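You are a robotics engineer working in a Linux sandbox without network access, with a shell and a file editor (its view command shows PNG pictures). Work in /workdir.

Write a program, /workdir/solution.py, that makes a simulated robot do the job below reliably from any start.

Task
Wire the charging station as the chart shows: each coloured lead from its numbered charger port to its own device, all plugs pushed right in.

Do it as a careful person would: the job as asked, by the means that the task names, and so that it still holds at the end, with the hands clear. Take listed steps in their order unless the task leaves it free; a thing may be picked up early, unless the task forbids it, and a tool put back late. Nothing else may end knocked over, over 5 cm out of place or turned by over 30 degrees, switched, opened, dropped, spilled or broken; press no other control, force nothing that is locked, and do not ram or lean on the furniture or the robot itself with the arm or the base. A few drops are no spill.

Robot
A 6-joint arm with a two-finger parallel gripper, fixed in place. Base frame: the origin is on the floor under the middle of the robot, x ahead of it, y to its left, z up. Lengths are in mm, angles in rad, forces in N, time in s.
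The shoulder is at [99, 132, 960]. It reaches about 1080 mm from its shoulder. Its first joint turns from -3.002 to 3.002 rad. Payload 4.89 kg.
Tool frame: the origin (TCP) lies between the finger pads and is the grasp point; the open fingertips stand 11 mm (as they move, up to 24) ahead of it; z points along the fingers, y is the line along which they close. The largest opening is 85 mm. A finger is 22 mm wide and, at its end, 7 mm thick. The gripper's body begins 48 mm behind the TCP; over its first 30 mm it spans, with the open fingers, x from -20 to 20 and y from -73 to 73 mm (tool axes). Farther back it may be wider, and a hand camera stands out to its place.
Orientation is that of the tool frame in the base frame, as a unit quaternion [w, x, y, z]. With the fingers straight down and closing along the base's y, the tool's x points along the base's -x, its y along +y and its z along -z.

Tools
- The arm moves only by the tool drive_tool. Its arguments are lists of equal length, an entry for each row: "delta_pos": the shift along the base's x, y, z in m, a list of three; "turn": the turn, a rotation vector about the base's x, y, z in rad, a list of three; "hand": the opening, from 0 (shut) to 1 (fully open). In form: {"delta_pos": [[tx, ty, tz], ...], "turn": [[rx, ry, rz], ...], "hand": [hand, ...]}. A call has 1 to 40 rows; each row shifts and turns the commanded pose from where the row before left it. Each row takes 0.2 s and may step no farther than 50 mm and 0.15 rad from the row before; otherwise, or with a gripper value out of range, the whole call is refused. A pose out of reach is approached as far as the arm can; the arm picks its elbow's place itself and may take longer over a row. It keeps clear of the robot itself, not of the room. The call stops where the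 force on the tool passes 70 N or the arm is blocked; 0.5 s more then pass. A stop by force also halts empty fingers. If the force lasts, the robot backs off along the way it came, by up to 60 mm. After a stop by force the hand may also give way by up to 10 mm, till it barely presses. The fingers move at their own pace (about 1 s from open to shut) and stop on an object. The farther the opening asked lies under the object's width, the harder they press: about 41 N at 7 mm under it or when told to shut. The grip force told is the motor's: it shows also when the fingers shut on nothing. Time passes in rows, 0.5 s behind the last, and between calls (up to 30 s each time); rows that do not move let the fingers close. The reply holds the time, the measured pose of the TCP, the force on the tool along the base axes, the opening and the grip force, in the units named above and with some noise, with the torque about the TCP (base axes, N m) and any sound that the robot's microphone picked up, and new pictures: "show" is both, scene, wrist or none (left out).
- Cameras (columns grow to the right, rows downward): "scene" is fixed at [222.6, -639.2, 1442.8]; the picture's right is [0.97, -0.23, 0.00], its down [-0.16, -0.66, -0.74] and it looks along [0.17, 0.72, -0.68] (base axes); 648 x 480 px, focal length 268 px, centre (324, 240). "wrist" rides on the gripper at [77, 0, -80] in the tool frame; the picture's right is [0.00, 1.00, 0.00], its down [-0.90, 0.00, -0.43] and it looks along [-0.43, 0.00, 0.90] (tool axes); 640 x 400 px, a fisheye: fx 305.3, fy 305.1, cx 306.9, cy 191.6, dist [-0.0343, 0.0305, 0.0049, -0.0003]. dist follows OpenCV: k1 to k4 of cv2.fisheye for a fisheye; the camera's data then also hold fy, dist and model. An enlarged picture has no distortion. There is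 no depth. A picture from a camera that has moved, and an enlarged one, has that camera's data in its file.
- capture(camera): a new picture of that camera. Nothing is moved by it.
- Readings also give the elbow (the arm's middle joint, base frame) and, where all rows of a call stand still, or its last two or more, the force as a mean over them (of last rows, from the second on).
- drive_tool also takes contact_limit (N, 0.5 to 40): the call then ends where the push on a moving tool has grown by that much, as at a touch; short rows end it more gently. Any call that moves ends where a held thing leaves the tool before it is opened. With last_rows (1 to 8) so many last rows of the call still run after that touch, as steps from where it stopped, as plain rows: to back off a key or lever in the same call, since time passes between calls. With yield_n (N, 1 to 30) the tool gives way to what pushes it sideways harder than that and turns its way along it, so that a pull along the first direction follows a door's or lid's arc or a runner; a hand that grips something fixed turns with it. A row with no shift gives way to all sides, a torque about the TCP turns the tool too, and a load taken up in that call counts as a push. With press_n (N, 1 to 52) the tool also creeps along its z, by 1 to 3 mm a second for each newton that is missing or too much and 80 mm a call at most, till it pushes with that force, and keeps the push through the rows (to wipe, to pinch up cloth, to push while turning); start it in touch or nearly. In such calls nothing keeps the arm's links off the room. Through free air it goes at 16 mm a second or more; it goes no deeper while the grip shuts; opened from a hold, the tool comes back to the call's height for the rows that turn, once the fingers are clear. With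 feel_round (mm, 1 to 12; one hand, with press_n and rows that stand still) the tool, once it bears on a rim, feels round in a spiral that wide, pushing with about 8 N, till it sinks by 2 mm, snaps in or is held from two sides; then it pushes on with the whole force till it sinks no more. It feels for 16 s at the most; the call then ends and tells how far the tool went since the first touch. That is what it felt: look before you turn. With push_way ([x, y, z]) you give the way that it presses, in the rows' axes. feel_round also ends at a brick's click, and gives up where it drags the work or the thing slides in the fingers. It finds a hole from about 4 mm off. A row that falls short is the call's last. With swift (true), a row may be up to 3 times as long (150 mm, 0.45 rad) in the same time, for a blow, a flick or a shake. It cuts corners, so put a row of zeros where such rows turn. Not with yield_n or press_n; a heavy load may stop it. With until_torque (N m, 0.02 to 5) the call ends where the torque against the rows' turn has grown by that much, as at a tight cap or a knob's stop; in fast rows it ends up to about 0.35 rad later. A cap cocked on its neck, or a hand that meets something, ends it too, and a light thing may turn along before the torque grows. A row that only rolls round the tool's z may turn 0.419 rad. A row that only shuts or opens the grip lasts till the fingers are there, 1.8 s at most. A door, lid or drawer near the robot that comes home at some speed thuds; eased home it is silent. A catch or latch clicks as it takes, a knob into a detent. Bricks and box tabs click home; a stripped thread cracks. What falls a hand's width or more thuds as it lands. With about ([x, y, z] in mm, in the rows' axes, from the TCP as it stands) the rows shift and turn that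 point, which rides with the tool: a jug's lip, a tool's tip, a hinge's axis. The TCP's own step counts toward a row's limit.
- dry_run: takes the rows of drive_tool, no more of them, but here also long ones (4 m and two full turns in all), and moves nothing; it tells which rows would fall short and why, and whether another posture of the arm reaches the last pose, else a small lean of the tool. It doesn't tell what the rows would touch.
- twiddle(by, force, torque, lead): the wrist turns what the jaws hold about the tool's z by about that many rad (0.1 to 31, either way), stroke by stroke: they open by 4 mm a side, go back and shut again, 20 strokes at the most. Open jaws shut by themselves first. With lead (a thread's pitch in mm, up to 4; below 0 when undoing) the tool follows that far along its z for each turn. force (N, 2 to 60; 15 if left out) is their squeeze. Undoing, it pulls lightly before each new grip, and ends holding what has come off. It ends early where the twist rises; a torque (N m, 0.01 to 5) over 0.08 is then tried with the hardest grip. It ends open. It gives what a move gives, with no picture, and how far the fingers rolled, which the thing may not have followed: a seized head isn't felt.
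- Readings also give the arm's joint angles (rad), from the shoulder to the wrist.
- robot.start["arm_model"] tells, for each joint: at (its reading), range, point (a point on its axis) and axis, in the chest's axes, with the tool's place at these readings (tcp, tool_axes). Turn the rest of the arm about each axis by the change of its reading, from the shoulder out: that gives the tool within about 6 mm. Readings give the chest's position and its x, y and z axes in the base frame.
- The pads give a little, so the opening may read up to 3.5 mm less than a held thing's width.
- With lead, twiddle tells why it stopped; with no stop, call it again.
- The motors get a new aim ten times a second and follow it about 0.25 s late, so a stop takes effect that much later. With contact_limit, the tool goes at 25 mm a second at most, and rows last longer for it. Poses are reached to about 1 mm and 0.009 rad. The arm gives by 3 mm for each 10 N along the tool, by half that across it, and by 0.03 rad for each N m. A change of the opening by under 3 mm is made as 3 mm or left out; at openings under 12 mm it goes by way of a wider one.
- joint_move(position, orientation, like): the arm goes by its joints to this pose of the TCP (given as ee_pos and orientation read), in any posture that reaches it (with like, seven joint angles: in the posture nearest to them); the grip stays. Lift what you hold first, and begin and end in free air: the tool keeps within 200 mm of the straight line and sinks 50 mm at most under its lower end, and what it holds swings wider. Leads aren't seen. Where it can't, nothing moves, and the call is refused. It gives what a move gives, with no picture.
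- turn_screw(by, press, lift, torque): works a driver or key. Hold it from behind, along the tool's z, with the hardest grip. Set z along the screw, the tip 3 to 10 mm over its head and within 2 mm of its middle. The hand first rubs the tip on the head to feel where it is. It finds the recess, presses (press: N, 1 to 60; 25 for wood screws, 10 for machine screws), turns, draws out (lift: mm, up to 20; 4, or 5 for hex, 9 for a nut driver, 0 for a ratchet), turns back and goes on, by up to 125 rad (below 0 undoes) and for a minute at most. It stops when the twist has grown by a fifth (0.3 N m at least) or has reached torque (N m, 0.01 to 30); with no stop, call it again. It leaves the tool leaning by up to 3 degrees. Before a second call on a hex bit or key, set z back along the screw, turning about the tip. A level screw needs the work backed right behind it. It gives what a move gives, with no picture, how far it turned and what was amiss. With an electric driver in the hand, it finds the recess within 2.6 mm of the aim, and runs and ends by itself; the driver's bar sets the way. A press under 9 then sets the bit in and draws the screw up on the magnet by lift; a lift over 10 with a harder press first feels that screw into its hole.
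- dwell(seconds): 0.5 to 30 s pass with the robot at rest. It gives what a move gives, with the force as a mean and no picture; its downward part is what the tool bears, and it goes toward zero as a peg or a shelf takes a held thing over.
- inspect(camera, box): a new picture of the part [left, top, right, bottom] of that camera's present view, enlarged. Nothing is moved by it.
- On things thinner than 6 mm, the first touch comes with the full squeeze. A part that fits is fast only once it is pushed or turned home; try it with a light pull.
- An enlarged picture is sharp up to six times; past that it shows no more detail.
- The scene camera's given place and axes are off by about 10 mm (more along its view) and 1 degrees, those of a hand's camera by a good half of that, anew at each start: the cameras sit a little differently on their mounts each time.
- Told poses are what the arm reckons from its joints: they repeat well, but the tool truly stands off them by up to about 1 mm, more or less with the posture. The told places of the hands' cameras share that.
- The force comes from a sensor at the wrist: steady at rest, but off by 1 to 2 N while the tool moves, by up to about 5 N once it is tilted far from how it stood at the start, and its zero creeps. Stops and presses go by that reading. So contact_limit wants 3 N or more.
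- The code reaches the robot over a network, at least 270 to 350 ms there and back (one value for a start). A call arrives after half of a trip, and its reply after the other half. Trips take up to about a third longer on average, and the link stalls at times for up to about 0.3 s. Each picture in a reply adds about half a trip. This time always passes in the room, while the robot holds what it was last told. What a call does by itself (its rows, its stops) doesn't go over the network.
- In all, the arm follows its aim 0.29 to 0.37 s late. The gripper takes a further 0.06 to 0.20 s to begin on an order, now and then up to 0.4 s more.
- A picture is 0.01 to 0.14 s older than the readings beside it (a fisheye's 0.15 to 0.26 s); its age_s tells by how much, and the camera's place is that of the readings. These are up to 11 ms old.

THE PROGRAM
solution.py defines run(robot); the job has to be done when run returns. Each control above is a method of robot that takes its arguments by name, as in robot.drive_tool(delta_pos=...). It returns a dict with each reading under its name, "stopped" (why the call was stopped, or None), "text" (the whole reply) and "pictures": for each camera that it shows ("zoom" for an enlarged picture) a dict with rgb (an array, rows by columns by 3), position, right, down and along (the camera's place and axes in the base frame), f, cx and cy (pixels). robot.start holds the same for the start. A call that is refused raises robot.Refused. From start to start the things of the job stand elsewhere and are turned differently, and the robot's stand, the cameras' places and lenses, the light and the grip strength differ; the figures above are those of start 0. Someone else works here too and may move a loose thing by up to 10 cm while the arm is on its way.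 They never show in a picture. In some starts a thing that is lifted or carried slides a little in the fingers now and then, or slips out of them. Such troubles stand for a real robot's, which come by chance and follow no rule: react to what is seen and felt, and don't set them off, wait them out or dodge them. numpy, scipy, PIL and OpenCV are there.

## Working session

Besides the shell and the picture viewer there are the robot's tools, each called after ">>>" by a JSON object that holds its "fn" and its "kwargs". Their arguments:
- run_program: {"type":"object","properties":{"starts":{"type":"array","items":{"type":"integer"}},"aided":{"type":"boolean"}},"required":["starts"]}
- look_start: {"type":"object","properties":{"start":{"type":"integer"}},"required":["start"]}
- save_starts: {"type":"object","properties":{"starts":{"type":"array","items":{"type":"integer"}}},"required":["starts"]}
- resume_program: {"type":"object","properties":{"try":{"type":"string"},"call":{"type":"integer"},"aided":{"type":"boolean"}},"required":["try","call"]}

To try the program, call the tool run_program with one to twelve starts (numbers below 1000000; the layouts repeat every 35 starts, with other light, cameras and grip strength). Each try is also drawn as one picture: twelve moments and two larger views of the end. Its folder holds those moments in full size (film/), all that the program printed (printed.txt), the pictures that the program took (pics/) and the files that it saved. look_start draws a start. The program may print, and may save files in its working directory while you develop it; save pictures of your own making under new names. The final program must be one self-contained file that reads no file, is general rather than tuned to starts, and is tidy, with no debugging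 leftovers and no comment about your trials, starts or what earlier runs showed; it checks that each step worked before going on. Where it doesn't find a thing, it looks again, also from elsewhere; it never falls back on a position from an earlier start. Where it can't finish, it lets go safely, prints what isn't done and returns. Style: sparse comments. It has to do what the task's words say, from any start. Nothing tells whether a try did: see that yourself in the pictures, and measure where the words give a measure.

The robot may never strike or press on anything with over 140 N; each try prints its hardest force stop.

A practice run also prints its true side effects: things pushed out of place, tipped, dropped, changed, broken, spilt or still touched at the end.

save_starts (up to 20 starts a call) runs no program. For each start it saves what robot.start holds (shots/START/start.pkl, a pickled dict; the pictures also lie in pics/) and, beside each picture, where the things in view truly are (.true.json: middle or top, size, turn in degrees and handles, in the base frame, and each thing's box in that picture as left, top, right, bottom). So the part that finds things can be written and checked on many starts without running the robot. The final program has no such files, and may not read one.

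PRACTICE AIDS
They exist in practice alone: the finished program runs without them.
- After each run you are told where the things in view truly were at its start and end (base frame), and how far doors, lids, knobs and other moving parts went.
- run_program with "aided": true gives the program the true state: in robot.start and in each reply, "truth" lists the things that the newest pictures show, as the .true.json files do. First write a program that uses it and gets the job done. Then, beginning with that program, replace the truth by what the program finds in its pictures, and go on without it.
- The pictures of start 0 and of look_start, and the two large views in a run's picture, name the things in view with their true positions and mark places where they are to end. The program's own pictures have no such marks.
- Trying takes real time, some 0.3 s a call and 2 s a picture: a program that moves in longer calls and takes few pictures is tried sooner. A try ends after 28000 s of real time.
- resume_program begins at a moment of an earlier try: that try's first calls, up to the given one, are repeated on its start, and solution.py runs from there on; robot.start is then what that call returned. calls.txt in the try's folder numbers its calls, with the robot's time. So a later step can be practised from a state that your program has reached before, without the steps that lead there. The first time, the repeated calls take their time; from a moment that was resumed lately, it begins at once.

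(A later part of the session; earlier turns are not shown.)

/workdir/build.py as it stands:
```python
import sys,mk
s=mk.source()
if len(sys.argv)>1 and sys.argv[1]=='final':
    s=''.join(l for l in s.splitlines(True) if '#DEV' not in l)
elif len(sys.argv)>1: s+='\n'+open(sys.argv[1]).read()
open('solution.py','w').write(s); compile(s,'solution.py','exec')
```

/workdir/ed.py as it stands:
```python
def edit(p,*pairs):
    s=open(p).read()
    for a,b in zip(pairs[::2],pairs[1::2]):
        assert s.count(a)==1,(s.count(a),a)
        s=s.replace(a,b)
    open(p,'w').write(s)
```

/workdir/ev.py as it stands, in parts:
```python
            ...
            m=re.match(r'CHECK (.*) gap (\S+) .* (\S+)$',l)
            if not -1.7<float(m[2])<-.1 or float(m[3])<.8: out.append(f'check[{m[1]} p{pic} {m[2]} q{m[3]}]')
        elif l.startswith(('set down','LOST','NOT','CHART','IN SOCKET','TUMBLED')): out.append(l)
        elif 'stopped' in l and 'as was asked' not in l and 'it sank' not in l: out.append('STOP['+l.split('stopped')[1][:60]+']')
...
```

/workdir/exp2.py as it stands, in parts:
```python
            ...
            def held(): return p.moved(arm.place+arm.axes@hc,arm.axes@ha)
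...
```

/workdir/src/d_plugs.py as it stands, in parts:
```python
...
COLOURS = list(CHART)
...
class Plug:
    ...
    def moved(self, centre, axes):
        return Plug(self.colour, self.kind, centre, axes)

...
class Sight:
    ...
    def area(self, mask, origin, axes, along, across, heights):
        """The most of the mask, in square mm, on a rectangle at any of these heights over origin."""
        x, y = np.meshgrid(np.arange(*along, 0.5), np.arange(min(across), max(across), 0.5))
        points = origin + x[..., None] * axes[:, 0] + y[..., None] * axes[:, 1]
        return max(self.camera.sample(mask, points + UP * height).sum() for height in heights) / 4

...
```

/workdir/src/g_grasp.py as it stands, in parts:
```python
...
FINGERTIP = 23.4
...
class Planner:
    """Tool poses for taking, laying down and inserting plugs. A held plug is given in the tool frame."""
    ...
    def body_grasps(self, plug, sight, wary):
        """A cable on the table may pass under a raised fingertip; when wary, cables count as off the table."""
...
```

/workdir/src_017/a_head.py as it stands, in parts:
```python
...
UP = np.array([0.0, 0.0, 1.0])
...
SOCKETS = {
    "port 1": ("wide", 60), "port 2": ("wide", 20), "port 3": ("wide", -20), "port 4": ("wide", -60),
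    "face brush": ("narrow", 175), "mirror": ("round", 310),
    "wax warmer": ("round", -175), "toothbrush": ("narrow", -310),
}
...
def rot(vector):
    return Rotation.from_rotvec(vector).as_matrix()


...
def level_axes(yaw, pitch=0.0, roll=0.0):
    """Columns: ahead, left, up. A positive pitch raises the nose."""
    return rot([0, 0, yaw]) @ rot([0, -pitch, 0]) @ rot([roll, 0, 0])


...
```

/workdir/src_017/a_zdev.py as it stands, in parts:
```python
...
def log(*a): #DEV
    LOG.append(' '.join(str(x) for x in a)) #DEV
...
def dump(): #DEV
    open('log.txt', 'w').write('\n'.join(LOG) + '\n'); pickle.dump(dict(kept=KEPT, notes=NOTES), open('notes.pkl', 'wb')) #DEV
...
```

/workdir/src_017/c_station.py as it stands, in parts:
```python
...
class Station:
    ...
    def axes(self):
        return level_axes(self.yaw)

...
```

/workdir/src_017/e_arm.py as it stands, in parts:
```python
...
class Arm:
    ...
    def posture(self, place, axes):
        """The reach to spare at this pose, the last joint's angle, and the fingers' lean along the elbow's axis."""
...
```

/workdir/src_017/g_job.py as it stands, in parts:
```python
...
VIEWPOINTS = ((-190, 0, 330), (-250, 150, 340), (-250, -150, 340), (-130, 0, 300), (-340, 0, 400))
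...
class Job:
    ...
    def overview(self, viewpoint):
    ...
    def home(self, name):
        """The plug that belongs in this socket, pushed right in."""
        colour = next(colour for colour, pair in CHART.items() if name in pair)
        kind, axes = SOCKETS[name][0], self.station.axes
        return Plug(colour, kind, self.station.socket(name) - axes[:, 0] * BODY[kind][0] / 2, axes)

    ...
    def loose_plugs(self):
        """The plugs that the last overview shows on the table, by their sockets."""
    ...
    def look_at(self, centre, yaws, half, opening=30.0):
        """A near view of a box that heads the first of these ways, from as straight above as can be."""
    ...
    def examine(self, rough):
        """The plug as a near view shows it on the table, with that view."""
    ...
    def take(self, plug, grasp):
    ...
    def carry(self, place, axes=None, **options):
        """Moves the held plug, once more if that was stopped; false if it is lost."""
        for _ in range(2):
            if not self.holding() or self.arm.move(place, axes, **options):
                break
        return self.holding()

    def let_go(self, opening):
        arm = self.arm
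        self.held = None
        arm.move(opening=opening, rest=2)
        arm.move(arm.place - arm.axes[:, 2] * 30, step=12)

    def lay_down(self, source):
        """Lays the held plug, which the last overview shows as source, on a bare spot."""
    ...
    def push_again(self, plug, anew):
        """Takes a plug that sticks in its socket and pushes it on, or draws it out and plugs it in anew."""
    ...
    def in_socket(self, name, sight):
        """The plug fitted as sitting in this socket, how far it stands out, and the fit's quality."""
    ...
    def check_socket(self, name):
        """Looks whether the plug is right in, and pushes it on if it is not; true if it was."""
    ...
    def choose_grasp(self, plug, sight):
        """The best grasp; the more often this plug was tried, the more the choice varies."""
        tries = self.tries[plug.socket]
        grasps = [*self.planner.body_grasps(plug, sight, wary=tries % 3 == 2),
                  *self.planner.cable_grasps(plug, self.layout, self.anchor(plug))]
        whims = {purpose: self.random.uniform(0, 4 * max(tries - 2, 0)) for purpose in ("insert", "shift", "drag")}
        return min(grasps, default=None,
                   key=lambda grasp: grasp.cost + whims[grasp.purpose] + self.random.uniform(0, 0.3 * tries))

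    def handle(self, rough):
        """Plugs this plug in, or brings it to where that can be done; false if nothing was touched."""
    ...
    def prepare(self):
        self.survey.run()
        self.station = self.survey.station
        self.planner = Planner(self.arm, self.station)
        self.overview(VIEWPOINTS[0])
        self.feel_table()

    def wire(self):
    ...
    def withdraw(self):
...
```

```bash
cd /workdir && python3 - <<'E'
from ed import edit
edit('src/g_job.py',
'''        return min(grasps, default=None,
                   key=lambda grasp: grasp.cost + whims[grasp.purpose] + self.random.uniform(0, 0.3 * tries))
''','''        grasps.sort(key=lambda grasp: grasp.cost + whims[grasp.purpose] + self.random.uniform(0, 0.3 * tries))
        looks = 0
        for grasp in grasps:
            if grasp.purpose != "drag":
                return grasp
            looks += 1
            if looks <= 4 and self.cable_is_free(plug, grasp):
                return grasp
        return None

    def cable_is_free(self, plug, grasp):
        """Whether a near view shows the plug's cable, and no other, where the fingers will come down."""
        foot = grasp.place + grasp.axes[:, 2] * FINGERTIP
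        foot[2] = self.station.origin[2]
        yaw = np.arctan2(-grasp.axes[1, 0], -grasp.axes[0, 0])
        sight = self.look_at(foot, [yaw], [40, 30, 0])
        if sight is None:
            return False
        own, leads = sight.masks[..., COLOURS.index(plug.colour)], sight.masks.max(-1)
        between = sight.area(own, foot, level_axes(yaw), (-11, 11), (-7, 7), [2])
        beside = sum(sight.area(leads, foot, level_axes(yaw), (-12, 12), (7 * side, 16 * side), [2, 12, 24])
                     for side in (1, -1))
        across = sight.area(leads - own, foot, level_axes(yaw), (-12, 12), (-7, 7), [2, 12, 24])
        log('NOTE drag look', round(between), round(beside), round(across)) #DEV
        return between > 50 and beside + across < 8
''')
E
cat > exp5.py <<'E'
def run(robot):
    job=Job(robot); arm=job.arm
    try:
        job.prepare()
        # forced drags
        keep_bg=Planner.body_grasps
        Planner.body_grasps=lambda *a,**k: []
        for name in ('port 3','mirror'):
            job.overview(VIEWPOINTS[0]); job.handle(job.loose_plugs()[name])
        Planner.body_grasps=keep_bg
        # the tipping move, with a plug that is only said to be on its side
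        for name in ('face brush','toothbrush'):
            job.overview(VIEWPOINTS[0]); plug,sight=job.examine(job.loose_plugs()[name])
            g=min(job.planner.body_grasps(plug,sight,False),key=lambda g:g.cost)
            if job.take(plug,g):
                job.carry(arm.place+UP*55,step=20)
                job.held=job.held.moved(job.held.centre,job.held.axes@rot([np.pi/2,0,0])); job.lay_down(plug)
                log('NOTE tipped',name,round(arm.posture(arm.place,arm.axes)[2],2),arm.reply['joint angles'])
            else: job.let_go(30)
        job.tries=dict.fromkeys(SOCKETS,0)
        job.wire()
        for name in ('port 2','toothbrush','mirror'):
            sight=job.look_at(job.home(name).centre-job.station.axes[:,0]*8,[job.station.yaw],[36,24,0],opening=40)
            log('NOTE anew',name,job.push_again(job.in_socket(name,sight)[0],True),job.check_socket(name))
    finally: dump()
    job.withdraw(); print(sorted(set(SOCKETS)-job.seated))
E
python3 build.py exp5.py; sed -i "s/\[:230\]/[:420]/; s/-1.7<float(m\[2\])<-.1/-1.7<float(m[2])<.3/" ev.py
```

```text
(no output)
```

>>> {"fn": "run_program", "kwargs": {"starts": [16,28,19], "aided": true}}

```text
start 16: the program ran to its end; ended at 911 s after 528 calls; force stops 0; side effects: none; picture: runs/018_start16/film.png
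truly, at the start (base frame, mm): red lead middle [796.0, -12.0, 744.0]; red wide plug middle [872.0, -144.0, 745.0], turned -125.0 degrees; red round plug middle [942.0, -37.0, 746.0], turned -125.0 degrees; blue lead middle [791.0, -18.0, 743.0]; blue wide plug middle [804.0, -165.0, 745.0], turned -146.0 degrees; blue narrow plug middle [927.0, -95.0, 745.0], turned -141.0 degrees; yellow lead middle [588.0, -104.0, 742.0]; yellow wide plug middle [721.0, -170.0, 745.0], turned -141.0 degrees; yellow narrow plug middle [628.0, -246.0, 745.0], turned -140.0 degrees; green lead middle [676.0, -119.0, 743.0]; green wide plug middle [803.0, -202.0, 745.0], turned -148.0 degrees; green round plug middle [699.0, -261.0, 746.0], turned -148.0 degrees; electric toothbrush middle [715.0, -517.0, 890.0], turned -135.0 degrees
truly, at the end (base frame, mm): red lead middle [906.0, -37.0, 753.0]; red wide plug middle [881.0, -216.0, 768.0], turned -135.0 degrees; red round plug middle [1086.0, -11.0, 768.0], turned -135.0 degrees; blue lead middle [881.0, -33.0, 751.0]; blue wide plug middle [909.0, -187.0, 767.0], turned -135.0 degrees; blue narrow plug middle [990.0, -105.0, 768.0], turned -135.0 degrees; yellow lead middle [648.0, -271.0, 752.0]; yellow wide plug middle [824.0, -272.0, 768.0], turned -135.0 degrees; yellow narrow plug middle [647.0, -448.0, 768.0], turned -135.0 degrees; green lead middle [707.0, -201.0, 753.0]; green wide plug middle [853.0, -244.0, 768.0], turned -135.0 degrees; green round plug middle [743.0, -354.0, 768.0], turned -135.0 degrees; face brush middle [1058.0, -174.0, 819.0], turned -135.0 degrees
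[]

start 28: the program ran to its end; ended at 688 s after 392 calls; force stops 0; side effects: none; picture: runs/018_start28/film.png
truly, at the start (base frame, mm): red lead middle [699.0, 33.0, 743.0]; red wide plug middle [757.0, -104.0, 745.0], turned -133.0 degrees; red round plug middle [839.0, -17.0, 746.0], turned -133.0 degrees; blue lead middle [590.0, -176.0, 743.0]; blue wide plug middle [697.0, -280.0, 745.0], turned -114.0 degrees; blue narrow plug middle [736.0, -167.0, 745.0], turned -108.0 degrees; yellow lead middle [364.0, -314.0, 743.0]; yellow wide plug middle [475.0, -412.0, 745.0], turned -155.0 degrees; yellow narrow plug middle [366.0, -461.0, 745.0], turned -155.0 degrees; green lead middle [489.0, -257.0, 744.0]; green wide plug middle [619.0, -303.0, 745.0], turned -134.0 degrees; green round plug middle [556.0, -397.0, 746.0], turned -135.0 degrees; face brush middle [881.0, -280.0, 819.0], turned -135.0 degrees
truly, at the end (base frame, mm): red lead middle [722.0, -135.0, 754.0]; red wide plug middle [704.0, -322.0, 768.0], turned -135.0 degrees; red round plug middle [909.0, -117.0, 768.0], turned -135.0 degrees; blue lead middle [658.0, -187.0, 752.0]; blue wide plug middle [732.0, -294.0, 768.0], turned -135.0 degrees; blue narrow plug middle [812.0, -212.0, 768.0], turned -135.0 degrees; yellow lead middle [471.0, -377.0, 753.0]; yellow wide plug middle [647.0, -379.0, 768.0], turned -135.0 degrees; yellow narrow plug middle [470.0, -554.0, 768.0], turned -135.0 degrees; green lead middle [548.0, -296.0, 752.0]; green wide plug middle [675.0, -351.0, 768.0], turned -135.0 degrees; green round plug middle [566.0, -460.0, 768.0], turned -135.0 degrees; face brush middle [881.0, -280.0, 819.0], turned -135.0 degrees
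[]

start 19: the program ran to its end; ended at 672 s after 390 calls; force stops 0; side effects: none; picture: runs/018_start19/film.png
truly, at the start (base frame, mm): red lead middle [892.0, 4.0, 743.0]; red wide plug middle [903.0, -145.0, 745.0], turned -152.0 degrees; red round plug middle [1009.0, -88.0, 746.0], turned -152.0 degrees; blue lead middle [718.0, -126.0, 743.0]; blue wide plug middle [749.0, -271.0, 745.0], turned -144.0 degrees; blue narrow plug middle [846.0, -200.0, 745.0], turned -144.0 degrees; yellow lead middle [467.0, -435.0, 743.0]; yellow wide plug middle [606.0, -489.0, 745.0], turned -135.0 degrees; yellow narrow plug middle [520.0, -573.0, 745.0], turned -135.0 degrees; green lead middle [608.0, -313.0, 743.0]; green wide plug middle [750.0, -357.0, 745.0], turned -131.0 degrees; green round plug middle [671.0, -448.0, 746.0], turned -131.0 degrees
truly, at the end (base frame, mm): red lead middle [827.0, -171.0, 754.0]; red wide plug middle [810.0, -357.0, 768.0], turned -135.0 degrees; red round plug middle [1015.0, -153.0, 768.0], turned -135.0 degrees; blue lead middle [789.0, -189.0, 751.0]; blue wide plug middle [838.0, -329.0, 768.0], turned -135.0 degrees; blue narrow plug middle [919.0, -247.0, 768.0], turned -135.0 degrees; yellow lead middle [578.0, -412.0, 753.0]; yellow wide plug middle [753.0, -414.0, 768.0], turned -135.0 degrees; yellow narrow plug middle [576.0, -590.0, 768.0], turned -135.0 degrees; green lead middle [626.0, -354.0, 752.0]; green wide plug middle [782.0, -386.0, 768.0], turned -135.0 degrees; green round plug middle [672.0, -496.0, 768.0], turned -135.0 degrees; face brush middle [987.0, -316.0, 819.0], turned -135.0 degrees
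[]
```

```bash
cd /workdir && sed -i "s/'IN SOCKET','TUMBLED'/'IN SOCKET','TUMBLED','NOTE'/" ev.py; python3 ev.py 018 | cut -c1-330
```

```text
018_start16 13 grasps, 6 plain; order cost 0.5 pics 128
  0 NOTE drag look 87 0 0
  1 port 3 p15: c12.4 drag+draw off-98.8 NOTE drag look 92 0 0
  2 mirror p19: c9.8 drag+draw off-39. set down [686. 595. 746.] -49 54 NOTE tipped face brush 0.56 [-0.436, 0.93, 0.0, 1.559, 3.051, 0.97, 0.672] set down [620. 271. 746.] -50 54 NOTE tipped toothbrush -0.6 [-0.339, 0.853, 0.0, 1.36, 1.735, 2.218, 0.705]
  3 port 2 p30: c0.0 insert off-3. grip[-0.4, -0.5, 3.2, 0.96] push(-1.1;0.,0.1)
  6 port 1 p48: c0.0 insert+draw off-3. set down [710. 439. 746.] -83 71 check[port 2 p54 -0.0 q0.0]
  7 port 2 p54: c0.0 insert off-3. push(2.7;0.2,0.9) feel(4.7;0.1,4.9) feel(0.3;0.,2.6) check[port 2 p59 0.67 q0.93]
  12 wax warmer p87: c0.3 insert off-4.7 push(-0.2;-0.2,0.1) check[port 2 p92 0.61 q0.96] check[port 2 p101 0.35 q0.96] push(-0.8;0.1,-0.1) NOTE anew port 2 True True push(-0.1;0.2,0.2) NOTE anew toothbrush True True push(0.3;-0.2,-0.1) NOTE anew mirror True True
018_start19 11 grasps, 7 plain; order cost 0.0 pics 95
  0 NOTE drag look 89 1 0
  1 port 3 p15: c9.8 drag+draw off-38.9 NOTE drag look 91 0 0
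  2 mirror p19: c10.5 drag+draw off-78.6 set down [745. 456. 747.] -54 54 NOTE tipped face brush 0.68 [-0.672, 0.892, 0.0, 1.524, 2.674, 0.824, 0.368] set down [775. -36. 747.] -45 55 NOTE tipped toothbrush -0.71 [-0.794, 0.909, 0.0, 1.405, 2.339, 2.356, -0.019]
  10 port 2 p72: c0.0 insert off-3. push(0.0;-0.1,0.) push(-0.7;0.5,0.3) NOTE anew port 2 True True push(-0.1;-0.5,0.2) NOTE anew toothbrush True True push(-0.4;-0.2,-0.) NOTE anew mirror True True
018_start28 11 grasps, 7 plain; order cost 0.0 pics 95
  0 NOTE drag look 88 1 0
  1 port 3 p15: c9.9 drag+draw off-39. NOTE drag look 92 0 0
  2 mirror p19: c9.8 drag+draw off-39. set down [636. 405. 746.] -18 55 NOTE tipped face brush -0.7 [-0.136, 0.881, 0.0, 1.396, 2.112, 2.34, 0.246] set down [582. -69. 746.] -66 54 NOTE tipped toothbrush -0.68 [-0.867, 0.667, 0.0, 1.826, 2.238, 2.323, 0.377]
  10 port 2 p72: c0.0 insert off-3. push(-0.3;0.1,-0.1) push(-1.1;0.3,-0.) NOTE anew port 2 True True push(-0.7;-0.,0.1) NOTE anew toothbrush True True push(-0.7;-0.1,0.) NOTE anew mirror True True
```

```bash
cd /workdir && ls && wc -l src/*.py && cat build.py && cat src/a_head.py src/a_zdev.py src/b_view.py
```

```text
base.py
build.py
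dev.py
ed.py
ev.py
exp1.py
exp2.py
exp3.py
exp4.py
exp5.py
mk.py
mont.py
ov.py
pics
pv.py
runs
shots
solution.py
src
src_017
start0
t1.py
t10.py
t11.py
t12.py
t13.py
t14.py
t15.py
t16.py
t17.py
t2.py
t3.py
t4.py
t5.py
t6.py
t7.py
t8.py
t9.py
v
   67 src/a_head.py
   14 src/a_zdev.py
   64 src/b_view.py
  126 src/c_station.py
  283 src/d_plugs.py
   81 src/d_qorder.py
  119 src/e_arm.py
  104 src/f_survey.py
  190 src/g_grasp.py
  437 src/g_job.py
 1485 total
import sys,mk
s=mk.source()
if len(sys.argv)>1 and sys.argv[1]=='final':
    s=''.join(l for l in s.splitlines(True) if '#DEV' not in l)
elif len(sys.argv)>1: s+='\n'+open(sys.argv[1]).read()
open('solution.py','w').write(s); compile(s,'solution.py','exec')
"""Wires the charging station: every lead from its charger port to its device."""
import functools
from dataclasses import dataclass

import cv2
import numpy as np
from scipy.optimize import least_squares
from scipy.spatial.transform import Rotation

UP = np.array([0.0, 0.0, 1.0])
TABLE_GUESS = 740.0
TABLE_TINT = np.array([1.15, 1.0, 0.78])
PORT_HEIGHT = 28.0
BOX_HEIGHT = 44.0

# Sockets: kind, and rough place along the row of faces, leftward from the charger's middle.
SOCKETS = {
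    "port 1": ("wide", 60), "port 2": ("wide", 20), "port 3": ("wide", -20), "port 4": ("wide", -60),
    "face brush": ("narrow", 175), "mirror": ("round", 310),
    "wax warmer": ("round", -175), "toothbrush": ("narrow", -310),
}
CHARGER = ["port 1", "port 2", "port 3", "port 4"]
CHART = {
    "blue": ("port 1", "face brush"), "red": ("port 2", "mirror"),
    "green": ("port 3", "wax warmer"), "yellow": ("port 4", "toothbrush"),
}


class Failure(Exception):
    pass


def rot(vector):
    return Rotation.from_rotvec(vector).as_matrix()


def rotvec(matrix):
    return Rotation.from_matrix(matrix).as_rotvec()


def heading(yaw):
    return np.array([np.cos(yaw), np.sin(yaw), 0.0])


def wrap(angle):
    return (angle + np.pi) % (2 * np.pi) - np.pi


def level_axes(yaw, pitch=0.0, roll=0.0):
    """Columns: ahead, left, up. A positive pitch raises the nose."""
    return rot([0, 0, yaw]) @ rot([0, -pitch, 0]) @ rot([roll, 0, 0])


def hand_axes(yaw, pitch=0.0, roll=0.0):
    """Fingers down, with the camera behind them and looking along yaw."""
    return rot([0, 0, yaw]) @ rot([roll, 0, 0]) @ rot([0, -pitch, 0]) @ np.diag([-1.0, 1.0, -1.0])


def corners(centre, axes, half):
    signs = np.array([[x, y, z] for x in (-1, 1) for y in (-1, 1) for z in (-1, 1)])
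    return centre + (signs * half) @ axes.T


def unit(vector):
    return vector / np.linalg.norm(vector)


import pickle #DEV
S = np.array([[1, -1, 0], [1, 1, 0], [0, 0, 2 ** .5]]) / 2 ** .5 #DEV
LOG = [] #DEV
KEPT = [] #DEV
def log(*a): #DEV
    LOG.append(' '.join(str(x) for x in a)) #DEV
def keep(p): #DEV
    KEPT.append({k: v for k, v in p.items() if k != 'rgb'}); log('PIC', len(KEPT) - 1) #DEV
NOTES = [] #DEV
def note(**k): #DEV
    NOTES.append(dict(k, pic=len(KEPT) - 1)) #DEV
def dump(): #DEV
    open('log.txt', 'w').write('\n'.join(LOG) + '\n'); pickle.dump(dict(kept=KEPT, notes=NOTES), open('notes.pkl', 'wb')) #DEV
np.set_printoptions(suppress=True, linewidth=200) #DEV
# ---------------------------------------------------------------- pictures

class Camera:
    """A picture's camera; fix is the shift and turn by which it sits off its told place."""

    def __init__(self, picture, fix):
        self.picture = picture
        told = np.column_stack([picture["right"], picture["down"], picture["along"]])
        told = Rotation.from_matrix(told).as_matrix()
        self.place = np.asarray(picture["position"], float) + told @ fix[:3]
        self.axes = told @ rot(fix[3:])

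    def project(self, points):
        pic = self.picture
        local = (np.asarray(points, float) - self.place) @ self.axes
        if pic.get("dist") is not None:
            radius = np.hypot(local[..., 0], local[..., 1]) + 1e-9
            angle = np.minimum(np.arctan2(radius, local[..., 2]), 1.6)
            scale = angle * (1 + sum(k * angle ** (2 * i + 2) for i, k in enumerate(pic["dist"]))) / radius
        else:
            scale = 1 / np.maximum(local[..., 2], 1e-3)
        return np.stack([pic["f"] * local[..., 0] * scale + pic["cx"],
                         pic.get("fy", pic["f"]) * local[..., 1] * scale + pic["cy"]], -1)

    def sample(self, image, points, outside=0.0):
        pixels = np.clip(self.project(points), -1e4, 1e4).astype(np.float32)
        return cv2.remap(image, pixels[..., 0], pixels[..., 1], cv2.INTER_LINEAR,
                         borderMode=cv2.BORDER_CONSTANT, borderValue=(outside,) * 3)

    def scale(self, point):
        """Pixels to the mm at this point."""
        return self.picture["f"] / ((point - self.place) @ self.axes[:, 2])

    def margin(self, points):
        """How many pixels inside the picture's border these points lie."""
        pixels = self.project(points)
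        size = np.array(self.picture["rgb"].shape[1::-1]) - 1
        return np.minimum(pixels, size - pixels).min(-1)


def grid(centre, right, down, half_cols, half_rows):
    cols, rows = np.meshgrid(np.arange(-half_cols, half_cols + 1), np.arange(-half_rows, half_rows + 1))
    return centre + cols[..., None] * right + rows[..., None] * down


def balanced(rgb, gains, blur=0.8):
    return cv2.GaussianBlur(rgb.astype(np.float32), (0, 0), blur) * gains.astype(np.float32)


def ramp(value, low, high):
    return np.clip((value - low) / (high - low), 0, 1).astype(np.float32)


def disc(radius):
    return cv2.getStructuringElement(cv2.MORPH_ELLIPSE, (2 * int(radius) + 1,) * 2)


def table_gains(rgb):
    """Channel gains that give the table, which fills most of the picture's middle, its known tint."""
    rows, cols = rgb.shape[:2]
    colour = np.median(rgb[:rows // 2, cols // 4:3 * cols // 4].reshape(-1, 3), axis=0)
    return 130 * TABLE_TINT / np.maximum(colour, 1)
```

```bash
cd /workdir && cat src/c_station.py src/d_plugs.py
```

```text
# ---------------------------------------------------------------- the station

def find_row(camera, gains):
    """Rough middle of the charger's face and the way into it, from the colours of the boxes' tops."""
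    step, half = 5.0, 130
    centre = camera.place + camera.axes[:, 2] * (TABLE_GUESS - camera.place[2]) / camera.axes[2, 2]
    centre[2] = TABLE_GUESS + BOX_HEIGHT
    image = balanced(camera.picture["rgb"], gains)
    red, green, blue = np.moveaxis(image + 8, -1, 0)
    teal = ramp(np.minimum(green, blue) / red, 1.3, 1.9) * ramp(-np.abs(np.log(blue / green)), -0.4, -0.2)
    dark = ramp(-image.max(-1), -95, -65)
    cool = ramp(blue / green, 0.84, 0.93) * ramp(-image.max(-1) / np.maximum(image.min(-1), 1), -1.7, -1.45)
    pink = cool * ramp(red / green, 1.18, 1.28)
    white = cool * ramp(green, 140, 170) * (1 - pink)
    table = ramp(-blue / green, -0.92, -0.84) * ramp(green, 70, 100)
    layers = np.dstack([teal, dark, pink, white]), table
    best = (-np.inf, None, None)
    bearing = np.arctan2(centre[1], centre[0])
    for yaw in bearing + np.radians(np.arange(-75, 76, 2)):
        ahead, left, _ = level_axes(yaw).T
        points = grid(centre, left * step, ahead * step, half, half)
        tops, bare = (camera.sample(layer, points) for layer in layers)

        def mean(layer, u0, u1, v, width):
            box = cv2.blur(layer, (int(width / step) | 1, int((u1 - u0) / step) | 1))
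            return np.roll(box, (-round((u0 + u1) / 2 / step), -round(v / step)), (0, 1))

        score = (1.5 * mean(tops[..., 0], -10, 45, -175, 85) + 1.5 * mean(tops[..., 1], -10, 65, 0, 165)
                 + 0.5 * mean(tops[..., 2], -10, 80, 310, 80) + 0.5 * mean(tops[..., 3], -10, 60, -310, 75)
                 + mean(bare, -60, -20, -60, 320))
        row, col = np.unravel_index(score.argmax(), score.shape)
        if score[row, col] > best[0]:
            best = (score[row, col], points[row, col] - UP * BOX_HEIGHT, yaw)
    return best


MARK_STEP = 0.2


def socket_template(kind):
    x, y = np.meshgrid(np.arange(-50, 51) * MARK_STEP, np.arange(-30, 31) * MARK_STEP)
    if kind == "round":
        inside = 3.3 - np.hypot(x, y)
    else:
        half = {"wide": (6.7, 2.9), "narrow": (4.8, 1.9)}[kind]
        inside = np.minimum(half[0] - np.abs(x), half[1] - np.abs(y))
    hole, rim = ramp(inside, -0.1, 0.1), ramp(inside, -0.8, -0.6)
    return cv2.GaussianBlur(rim - hole if kind == "wide" else 1 - hole, (0, 0), 1.8)


def socket_marks(camera, kind, guess, yaw, reach, count=1):
    """The best matches of a socket's mouth on the upright plane through guess: (score, point)."""
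    template = socket_template(kind)
    left = level_axes(yaw)[:, 1]
    cols, rows = (int(r / MARK_STEP) for r in reach)
    points = grid(guess, -left * MARK_STEP, -UP * MARK_STEP, cols + 50, rows + 30)
    grey = camera.picture["rgb"].astype(np.float32).mean(-1)
    face = cv2.GaussianBlur(camera.sample(grey, points), (0, 0), 1.2)
    score = cv2.matchTemplate(face, template, cv2.TM_CCOEFF_NORMED)
    inner = points[30:-30, 50:-50]
    score[np.minimum(camera.margin(inner - left * 8), camera.margin(inner + left * 8)) < 4] = -1
    marks = []
    for _ in range(count):
        row, col = np.unravel_index(score.argmax(), score.shape)
        peak = score[row, col]
        near = (slice(max(row - 4, 0), row + 5), slice(max(col - 4, 0), col + 5))
        weight = np.maximum(score[near] - peak + 0.04, 0)
        marks.append((peak, np.tensordot(weight, inner[near], 2) / weight.sum()))
        score[max(row - 60, 0):row + 60, max(col - 90, 0):col + 90] = -1
    return marks


class Station:
    def __init__(self, origin, yaw):
        self.origin, self.yaw = origin, yaw
        self.table, self.table_doubt = TABLE_GUESS, 8.0
        self.offsets = {name: np.array([0.0, side, PORT_HEIGHT]) for name, (_, side) in SOCKETS.items()}

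    @property
    def axes(self):
        return level_axes(self.yaw)

    def at(self, ahead, left, up):
        return self.origin + self.axes @ [ahead, left, up]

    def local(self, points):
        return (points - self.origin) @ self.axes

    def socket(self, name):
        return self.at(*self.offsets[name])

    def clears(self, points):
        """Whether these points keep off the boxes and what stands on them."""
        ahead, left, up = self.local(points).T
        by_pot = (np.abs(left - self.offsets["wax warmer"][1]) < 75) & (up < 130)
        by_chart = (np.abs(left) < 110) | (up > 275)
        return (ahead < np.select([up < BOX_HEIGHT + 6, by_pot, by_chart], [-2, 22, 125], 62)).all()

    def adjust(self, sightings, fix):
        """Fits the sockets' places and the camera's seat to all sightings; gives the seat and the misfits."""
        devices = [name for name in SOCKETS if name not in CHARGER]
        start = np.concatenate([fix, self.origin, [self.yaw], *[self.offsets[n][:2] for n in devices]])

        def unpack(x):
            self.origin, self.yaw = x[6:9].copy(), x[9]
            for name, offset in zip(devices, x[10:].reshape(-1, 2)):
                self.offsets[name][:2] = offset

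        def misfits(x):
            unpack(x)
            errors = []
            for name, picture, pixel in sightings:
                camera, point = Camera(picture, x[:6]), self.socket(name)
                errors.append((camera.project(point) - pixel) / camera.scale(point))
            return np.array(errors)

        def residuals(x):
            expected = np.ravel([(0, SOCKETS[name][1]) for name in devices])
            return np.concatenate([misfits(x).ravel() / 0.25, x[:3] / 6, x[3:6] / 0.012,
                                   [(x[8] - self.table) / self.table_doubt], (x[10:] - expected) / 8])

        scale = np.r_[[1] * 3, [0.005] * 3, [1] * 3, 0.005, [1] * 8]
        x = least_squares(residuals, start, x_scale=scale, loss="soft_l1", f_scale=2.0).x
        return x[:6], np.linalg.norm(misfits(x), axis=1)


# ---------------------------------------------------------------- the plugs

COLOURS = list(CHART)
BODY = {"wide": (28.0, 18.0, 11.0), "narrow": (28.0, 14.0, 11.0), "round": (28.0, 12.0, 12.0)}
TIP = {"wide": 9.0, "narrow": 6.0, "round": 10.0}
ROUNDING = 2.3
PALE_RIM = 0.2
SLEEVE = ((0.0, 4.0), (10.0, 2.8))
CABLE_RADIUS = 2.0
CABLE_LENGTH = 470


def colour_masks(image):
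    """How much each pixel looks like each lead, in the order of COLOURS."""
    red, green, blue = np.moveaxis(image + 5, -1, 0)
    masks = {
        "blue": ramp(blue / red, 1.15, 1.75) * ramp(blue / green, 1.0, 1.25),
        "red": ramp(red / green, 1.5, 2.05) * ramp(blue / green, 0.5, 0.65),
        "green": ramp(green / red, 1.1, 1.7) * ramp(green / blue, 1.3, 1.6),
        "yellow": ramp(-blue / green, -0.52, -0.32) * ramp(-red / green, -1.65, -1.45) * ramp(red / green, 0.85, 1.0),
    }
    return np.dstack([masks[colour] for colour in COLOURS]) * ramp(image.max(-1), 25, 40)[..., None]


class Plug:
    """centre is the body's middle; axes has the columns toward the tip, left and up."""

    def __init__(self, colour, kind, centre, axes):
        self.colour, self.kind, self.centre, self.axes = colour, kind, centre, axes
        self.size = np.array(BODY[kind])

    @property
    def yaw(self):
        return np.arctan2(self.axes[1, 0], self.axes[0, 0])

    @property
    def socket(self):
        return CHART[self.colour][self.kind != "wide"]

    @property
    def upright(self):
        return abs(self.axes[2, 1]) < 0.7

    @property
    def section(self):
        """Width and height as it lies."""
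        return self.size[1:] if self.upright else self.size[:0:-1]

    @property
    def tail(self):
        return self.centre - self.axes[:, 0] * (self.size[0] / 2 + SLEEVE[1][0])

    def moved(self, centre, axes):
        return Plug(self.colour, self.kind, centre, axes)

    def into(self, frame):
        """The plug in the frame of the tool or a camera."""
        return self.moved((self.centre - frame.place) @ frame.axes, frame.axes.T @ self.axes)

    def out_of(self, frame):
        return self.moved(frame.place + frame.axes @ self.centre, frame.axes @ self.axes)

    def outline_parts(self, camera):
        """The pixels whose hulls are the body, the sleeve and the cable's beginning."""
        turn = np.linspace(0, 2 * np.pi, 16, endpoint=False)
        ring = np.column_stack([np.cos(turn), np.sin(turn)])
        ray = self.centre - camera.place
        across = unit(np.cross(ray, self.axes[:, 0]))
        ball = ROUNDING * ring @ [across, np.cross(unit(ray), across)]
        body = corners(self.centre, self.axes, self.size / 2 - ROUNDING)[:, None] + ball

        def tube(*rings):
            return np.array([self.centre - self.axes[:, 0] * (self.size[0] / 2 + back)
                             + radius * ring @ self.axes[:, 1:].T for back, radius in rings])

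        parts = body, tube(*SLEEVE), tube((8, CABLE_RADIUS), (20, CABLE_RADIUS))
        return [camera.project(part.reshape(-1, 3)) for part in parts]

    def outline_gap(self, camera, pixels):
        """How far these edge pixels lie outside the plug's outline, in mm."""
        gaps = [hull_gap(part, pixels) for part in self.outline_parts(camera)]
        return (np.min(gaps, axis=0) + 0.4) / camera.scale(self.centre) + PALE_RIM


def hull_gap(points, pixels):
    hull = points[cv2.convexHull(points.astype(np.float32), returnPoints=False).ravel()]
    edges = np.roll(hull, -1, 0) - hull
    offsets = pixels[:, None] - hull
    along = np.clip((offsets * edges).sum(-1) / ((edges ** 2).sum(-1) + 1e-9), 0, 1)
    distance = np.linalg.norm(offsets - along[..., None] * edges, axis=-1).min(1)
    inside = (edges[:, 0] * offsets[..., 1] - edges[:, 1] * offsets[..., 0] >= -1e-6).all(1)
    return np.where(inside, -distance, distance)


class Sight:
    """A picture with the leads' colours picked out; what is dimmer than floor times a plug is its reflection."""

    def __init__(self, camera, gains, floor=0.33):
        self.camera, self.floor = camera, floor
        self.image = balanced(camera.picture["rgb"], gains)
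        self.masks = colour_masks(self.image)

    def outline(self, plug, slack):
        """Pixels on the edge of the plug's colour near its expected outline, but not where a lead hides it."""
        index = COLOURS.index(plug.colour)
        camera = self.camera
        scale = camera.scale(plug.centre)
        own, bright = self.masks[..., index] > 0.5, self.image.max(-1)
        if own.any():
            own &= bright > self.floor * np.percentile(bright[own], 70)
        others = (np.delete(self.masks, index, -1).max(-1) > 0.5).astype(np.uint8)
        hidden = cv2.dilate(others, disc(1.2 * scale))
        hidden[:2] = hidden[-2:] = hidden[:, :2] = hidden[:, -2:] = 1
        own = cv2.morphologyEx(own.astype(np.uint8), cv2.MORPH_CLOSE, disc(1.1 * scale))  # fills highlights
        contours, _ = cv2.findContours(own, cv2.RETR_LIST, cv2.CHAIN_APPROX_NONE)
        rims = [rim[:, 0] for rim in contours if len(rim) > 12 * scale]
        if not rims:
            return np.zeros((0, 2))
        pixels = np.concatenate(rims)[::max(int(scale / 2), 1)]
        pixels = pixels[hidden[pixels[:, 1], pixels[:, 0]] == 0].astype(float)
        tip, tail = camera.project([plug.centre, plug.centre - plug.axes[:, 0] * (plug.size[0] / 2 + 15)])
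        pixels = pixels[(pixels - tail) @ (tip - tail) > 0]
        return pixels[np.abs(plug.outline_gap(camera, pixels)) < slack]

    def cables_near(self, plug):
        """Mask of all leads but this plug and its own cable's beginning."""
        index = COLOURS.index(plug.colour)
        itself = np.zeros(self.masks.shape[:2], np.uint8)
        tail = corners(plug.centre - plug.axes[:, 0] * 42, plug.axes, [16, 4.5, 4.5])
        for part in plug.outline_parts(self.camera) + [self.camera.project(tail)]:
            cv2.fillConvexPoly(itself, cv2.convexHull(np.round(part).astype(np.int32)), 1)
        itself = cv2.dilate(itself, disc(1.7 * self.camera.scale(plug.centre)))
        cables = np.maximum(self.masks[..., index] * (1 - itself), np.delete(self.masks, index, -1).max(-1))
        return cv2.morphologyEx((cables > 0.5).astype(np.float32), cv2.MORPH_OPEN, np.ones((3, 3), np.uint8))

    def area(self, mask, origin, axes, along, across, heights):
        """The most of the mask, in square mm, on a rectangle at any of these heights over origin."""
        x, y = np.meshgrid(np.arange(*along, 0.5), np.arange(min(across), max(across), 0.5))
        points = origin + x[..., None] * axes[:, 0] + y[..., None] * axes[:, 1]
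        return max(self.camera.sample(mask, points + UP * height).sum() for height in heights) / 4

    def overlaid(self, plug):
        """Whether another lead lies across the plug."""
        others = np.delete(self.masks, COLOURS.index(plug.colour), -1).max(-1)
        width, height = plug.section
        zones = (((-13, 13), width / 2 - 2, height / 2), ((-24, -14), 2, 3), ((16, 14 + TIP[plug.kind]), 2.5, 2))
        return sum(self.area(others, plug.centre, plug.axes if plug.upright else level_axes(plug.yaw),
                             along, (-half, half), [rise]) for along, half, rise in zones) > 7


def fit_plug(plug, sight, spread):
    """Shifts and turns the plug, each way by about spread (own axes), till its outline suits the sight.

    Gives the fitted plug and the share of the edge near it that agrees."""
    spread = np.array(spread, float)
    free = spread > 0

    def posed(x):
        change = np.zeros(6)
        change[free] = x * spread[free]
        return plug.moved(plug.centre + plug.axes @ change[:3], plug.axes @ rot(change[3:]))

    x = np.zeros(free.sum())
    for slack in (7.0, 3.0, 1.2):
        rim = sight.outline(posed(x), slack)
        if len(rim) < 30:
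            return plug, 0.0
        x = least_squares(lambda x: np.r_[posed(x).outline_gap(sight.camera, rim) / (slack / 5), x], x,
                          loss="cauchy", max_nfev=20, xtol=1e-3, ftol=1e-3).x
    plug = posed(x)
    gaps = plug.outline_gap(sight.camera, sight.outline(plug, 3.0))
    return plug, float(np.exp(-(gaps / 0.8) ** 2).mean())


def plug_template(angle, half_width, half=30):
    right, down = np.meshgrid(*[np.arange(-half, half + 1)] * 2)
    x, y = down * np.cos(angle) + right * np.sin(angle), np.abs(right * np.cos(angle) - down * np.sin(angle))
    zones = ((1.0, (-13, 13), (-1, half_width - 1)), (0.5, (-24, -14), (-1, 2.2)),
             (-0.7, (-14, 14), (half_width + 2.5, half_width + 6.5)), (-0.3, (-26, -19), (6, 10)),
             (-0.7, (17, 25), (-1, half_width - 2)))
    template = np.zeros(x.shape, np.float32)
    for weight, (x0, x1), (y0, y1) in zones:
        zone = (x > x0) & (x < x1) & (y > y0) & (y < y1)
        template += weight * zone / zone.sum()
    return template


TEMPLATES = [(angle, plug_template(angle, half_width))
             for angle in np.radians(np.arange(-180, 180, 10)) for half_width in (6.5, 9.5)]


class Layout:
    """The leads as they lie, on a grid of 1 mm just above the table: rows run ahead, columns to the left."""

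    def __init__(self, sights, middle, yaw, half_ahead, half_left):
        self.sights, self.yaw = sights, yaw
        self.table = middle[2]
        self.axes = level_axes(yaw)
        self.points = grid(middle + UP * 6, self.axes[:, 1], self.axes[:, 0], half_left, half_ahead)
        self.masks = np.max([sight.camera.sample(sight.masks, self.points) for sight in sights], axis=0)

    def cells(self, points):
        """Columns and rows of these points."""
        return ((points - self.points[0, 0]) @ self.axes[:, 1::-1]).astype(np.float32)

    def read(self, image, points):
        cells = self.cells(points)
        return cv2.remap(image, cells[..., 0], cells[..., 1], cv2.INTER_LINEAR)

    def trace(self, plug):
        """Points along the plug's cable, 5 mm apart, as far as it can be followed."""
        index = COLOURS.index(plug.colour)
        track = np.maximum(cv2.GaussianBlur(self.masks[..., index], (0, 0), 1.2), 0.4 * self.masks.max(-1))
        path, way = [plug.tail], plug.yaw + np.pi
        turns = np.radians(np.arange(-40, 41, 4))
        for _ in range(CABLE_LENGTH // 5):
            rays = np.array([heading(way + turn) for turn in turns])
            scores = self.read(track, path[-1] + rays[:, None] * np.arange(3, 13)[:, None]).mean(1)
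            best = np.argmax(scores - 0.15 * turns ** 2)
            if scores[best] < 0.25:
                break
            way += turns[best]
            path.append(path[-1] + 5 * rays[best])

    def room(self, plug, path):
        """Distance from each cell to the nearest lead, leaving out this plug and that much of its cable."""
        index = COLOURS.index(plug.colour)
        own = (self.masks[..., index] > 0.5).astype(np.uint8)
        for line, thickness in (([plug.centre + plug.axes[:, 0] * 10, path[0]], 32), (path, 10)):
            cv2.polylines(own, [np.round(self.cells(np.array(line))).astype(np.int32)], False, 0, thickness)
        taken = own | (np.delete(self.masks, index, -1).max(-1) > 0.5)
        return cv2.distanceTransform(1 - taken, cv2.DIST_L2, 5)

    def plug_spots(self, colour):
        """Places and headings of shapes like a plug's, the best first."""
        index = COLOURS.index(colour)
        own = np.pad(self.masks[..., index], 50)
        others = np.pad(np.delete(self.masks, index, -1).max(-1), 50)
        density = cv2.filter2D(own, -1, disc(5) / disc(5).sum())
        spots = []
        for _ in range(16):
            row, col = np.unravel_index(density.argmax(), density.shape)
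            if density[row, col] < 0.62:
                break
            density[row - 12:row + 13, col - 12:col + 13] = 0
            patch = (slice(row - 44, row + 45), slice(col - 44, col + 45))
            scores = np.array([cv2.matchTemplate(own[patch], template, cv2.TM_CCORR)
                               + 0.7 * cv2.matchTemplate(others[patch], np.maximum(template, 0), cv2.TM_CCORR)
                               for _, template in TEMPLATES])
            best, down, right = np.unravel_index(scores.argmax(), scores.shape)
            cell = np.clip([row + down - 64, col + right - 64], 0, np.array(self.points.shape[:2]) - 1)
            spots.append((scores.max(), self.points[tuple(cell)], self.yaw + TEMPLATES[best][0]))
        kept = []
        for score, point, yaw in sorted(spots, key=lambda spot: -spot[0]):
            if score > 1.08 and all(np.linalg.norm(point - other) > 13 for _, other, _ in kept):
                kept.append((score, point, yaw))
        return kept

    def plugs(self, colour, rolls=(0.0,)):
        """For each plug of this colour, its fits as the kinds it might be: {kind: (plug, quality)}."""
        found = []
        for score, point, yaw in self.plug_spots(colour):
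            sight = max(self.sights, key=lambda sight: sight.camera.margin(point))
            fits = {}
            for kind in (SOCKETS[name][0] for name in CHART[colour]):
                tries = []
                for roll in rolls[:1 if kind == "round" else None]:
                    height = BODY[kind][1 if roll else 2] / 2
                    plug = Plug(colour, kind, np.r_[point[:2], self.table + height], level_axes(yaw, 0, roll))
                    tries.append(fit_plug(plug, sight, [5, 0, 5, 0, 0.2, 0] if roll else [5, 5, 0, 0, 0, 0.2]))
                fits[kind] = max(tries, key=lambda fit: fit[1])
            plug, quality = best_fit(fits)
            log('spot', colour, round(float(score), 2), plug.kind, (S @ plug.centre).round(1), round(np.degrees(plug.yaw)), [round(q, 2) for p, q in fits.values()]) #DEV
            if quality > 0.4 and all(np.linalg.norm(plug.centre - best_fit(other)[0].centre) > 10 for other in found):
                found.append(fits)
        return found


def best_fit(fits):
    return max(fits.values(), key=lambda fit: fit[1])
```

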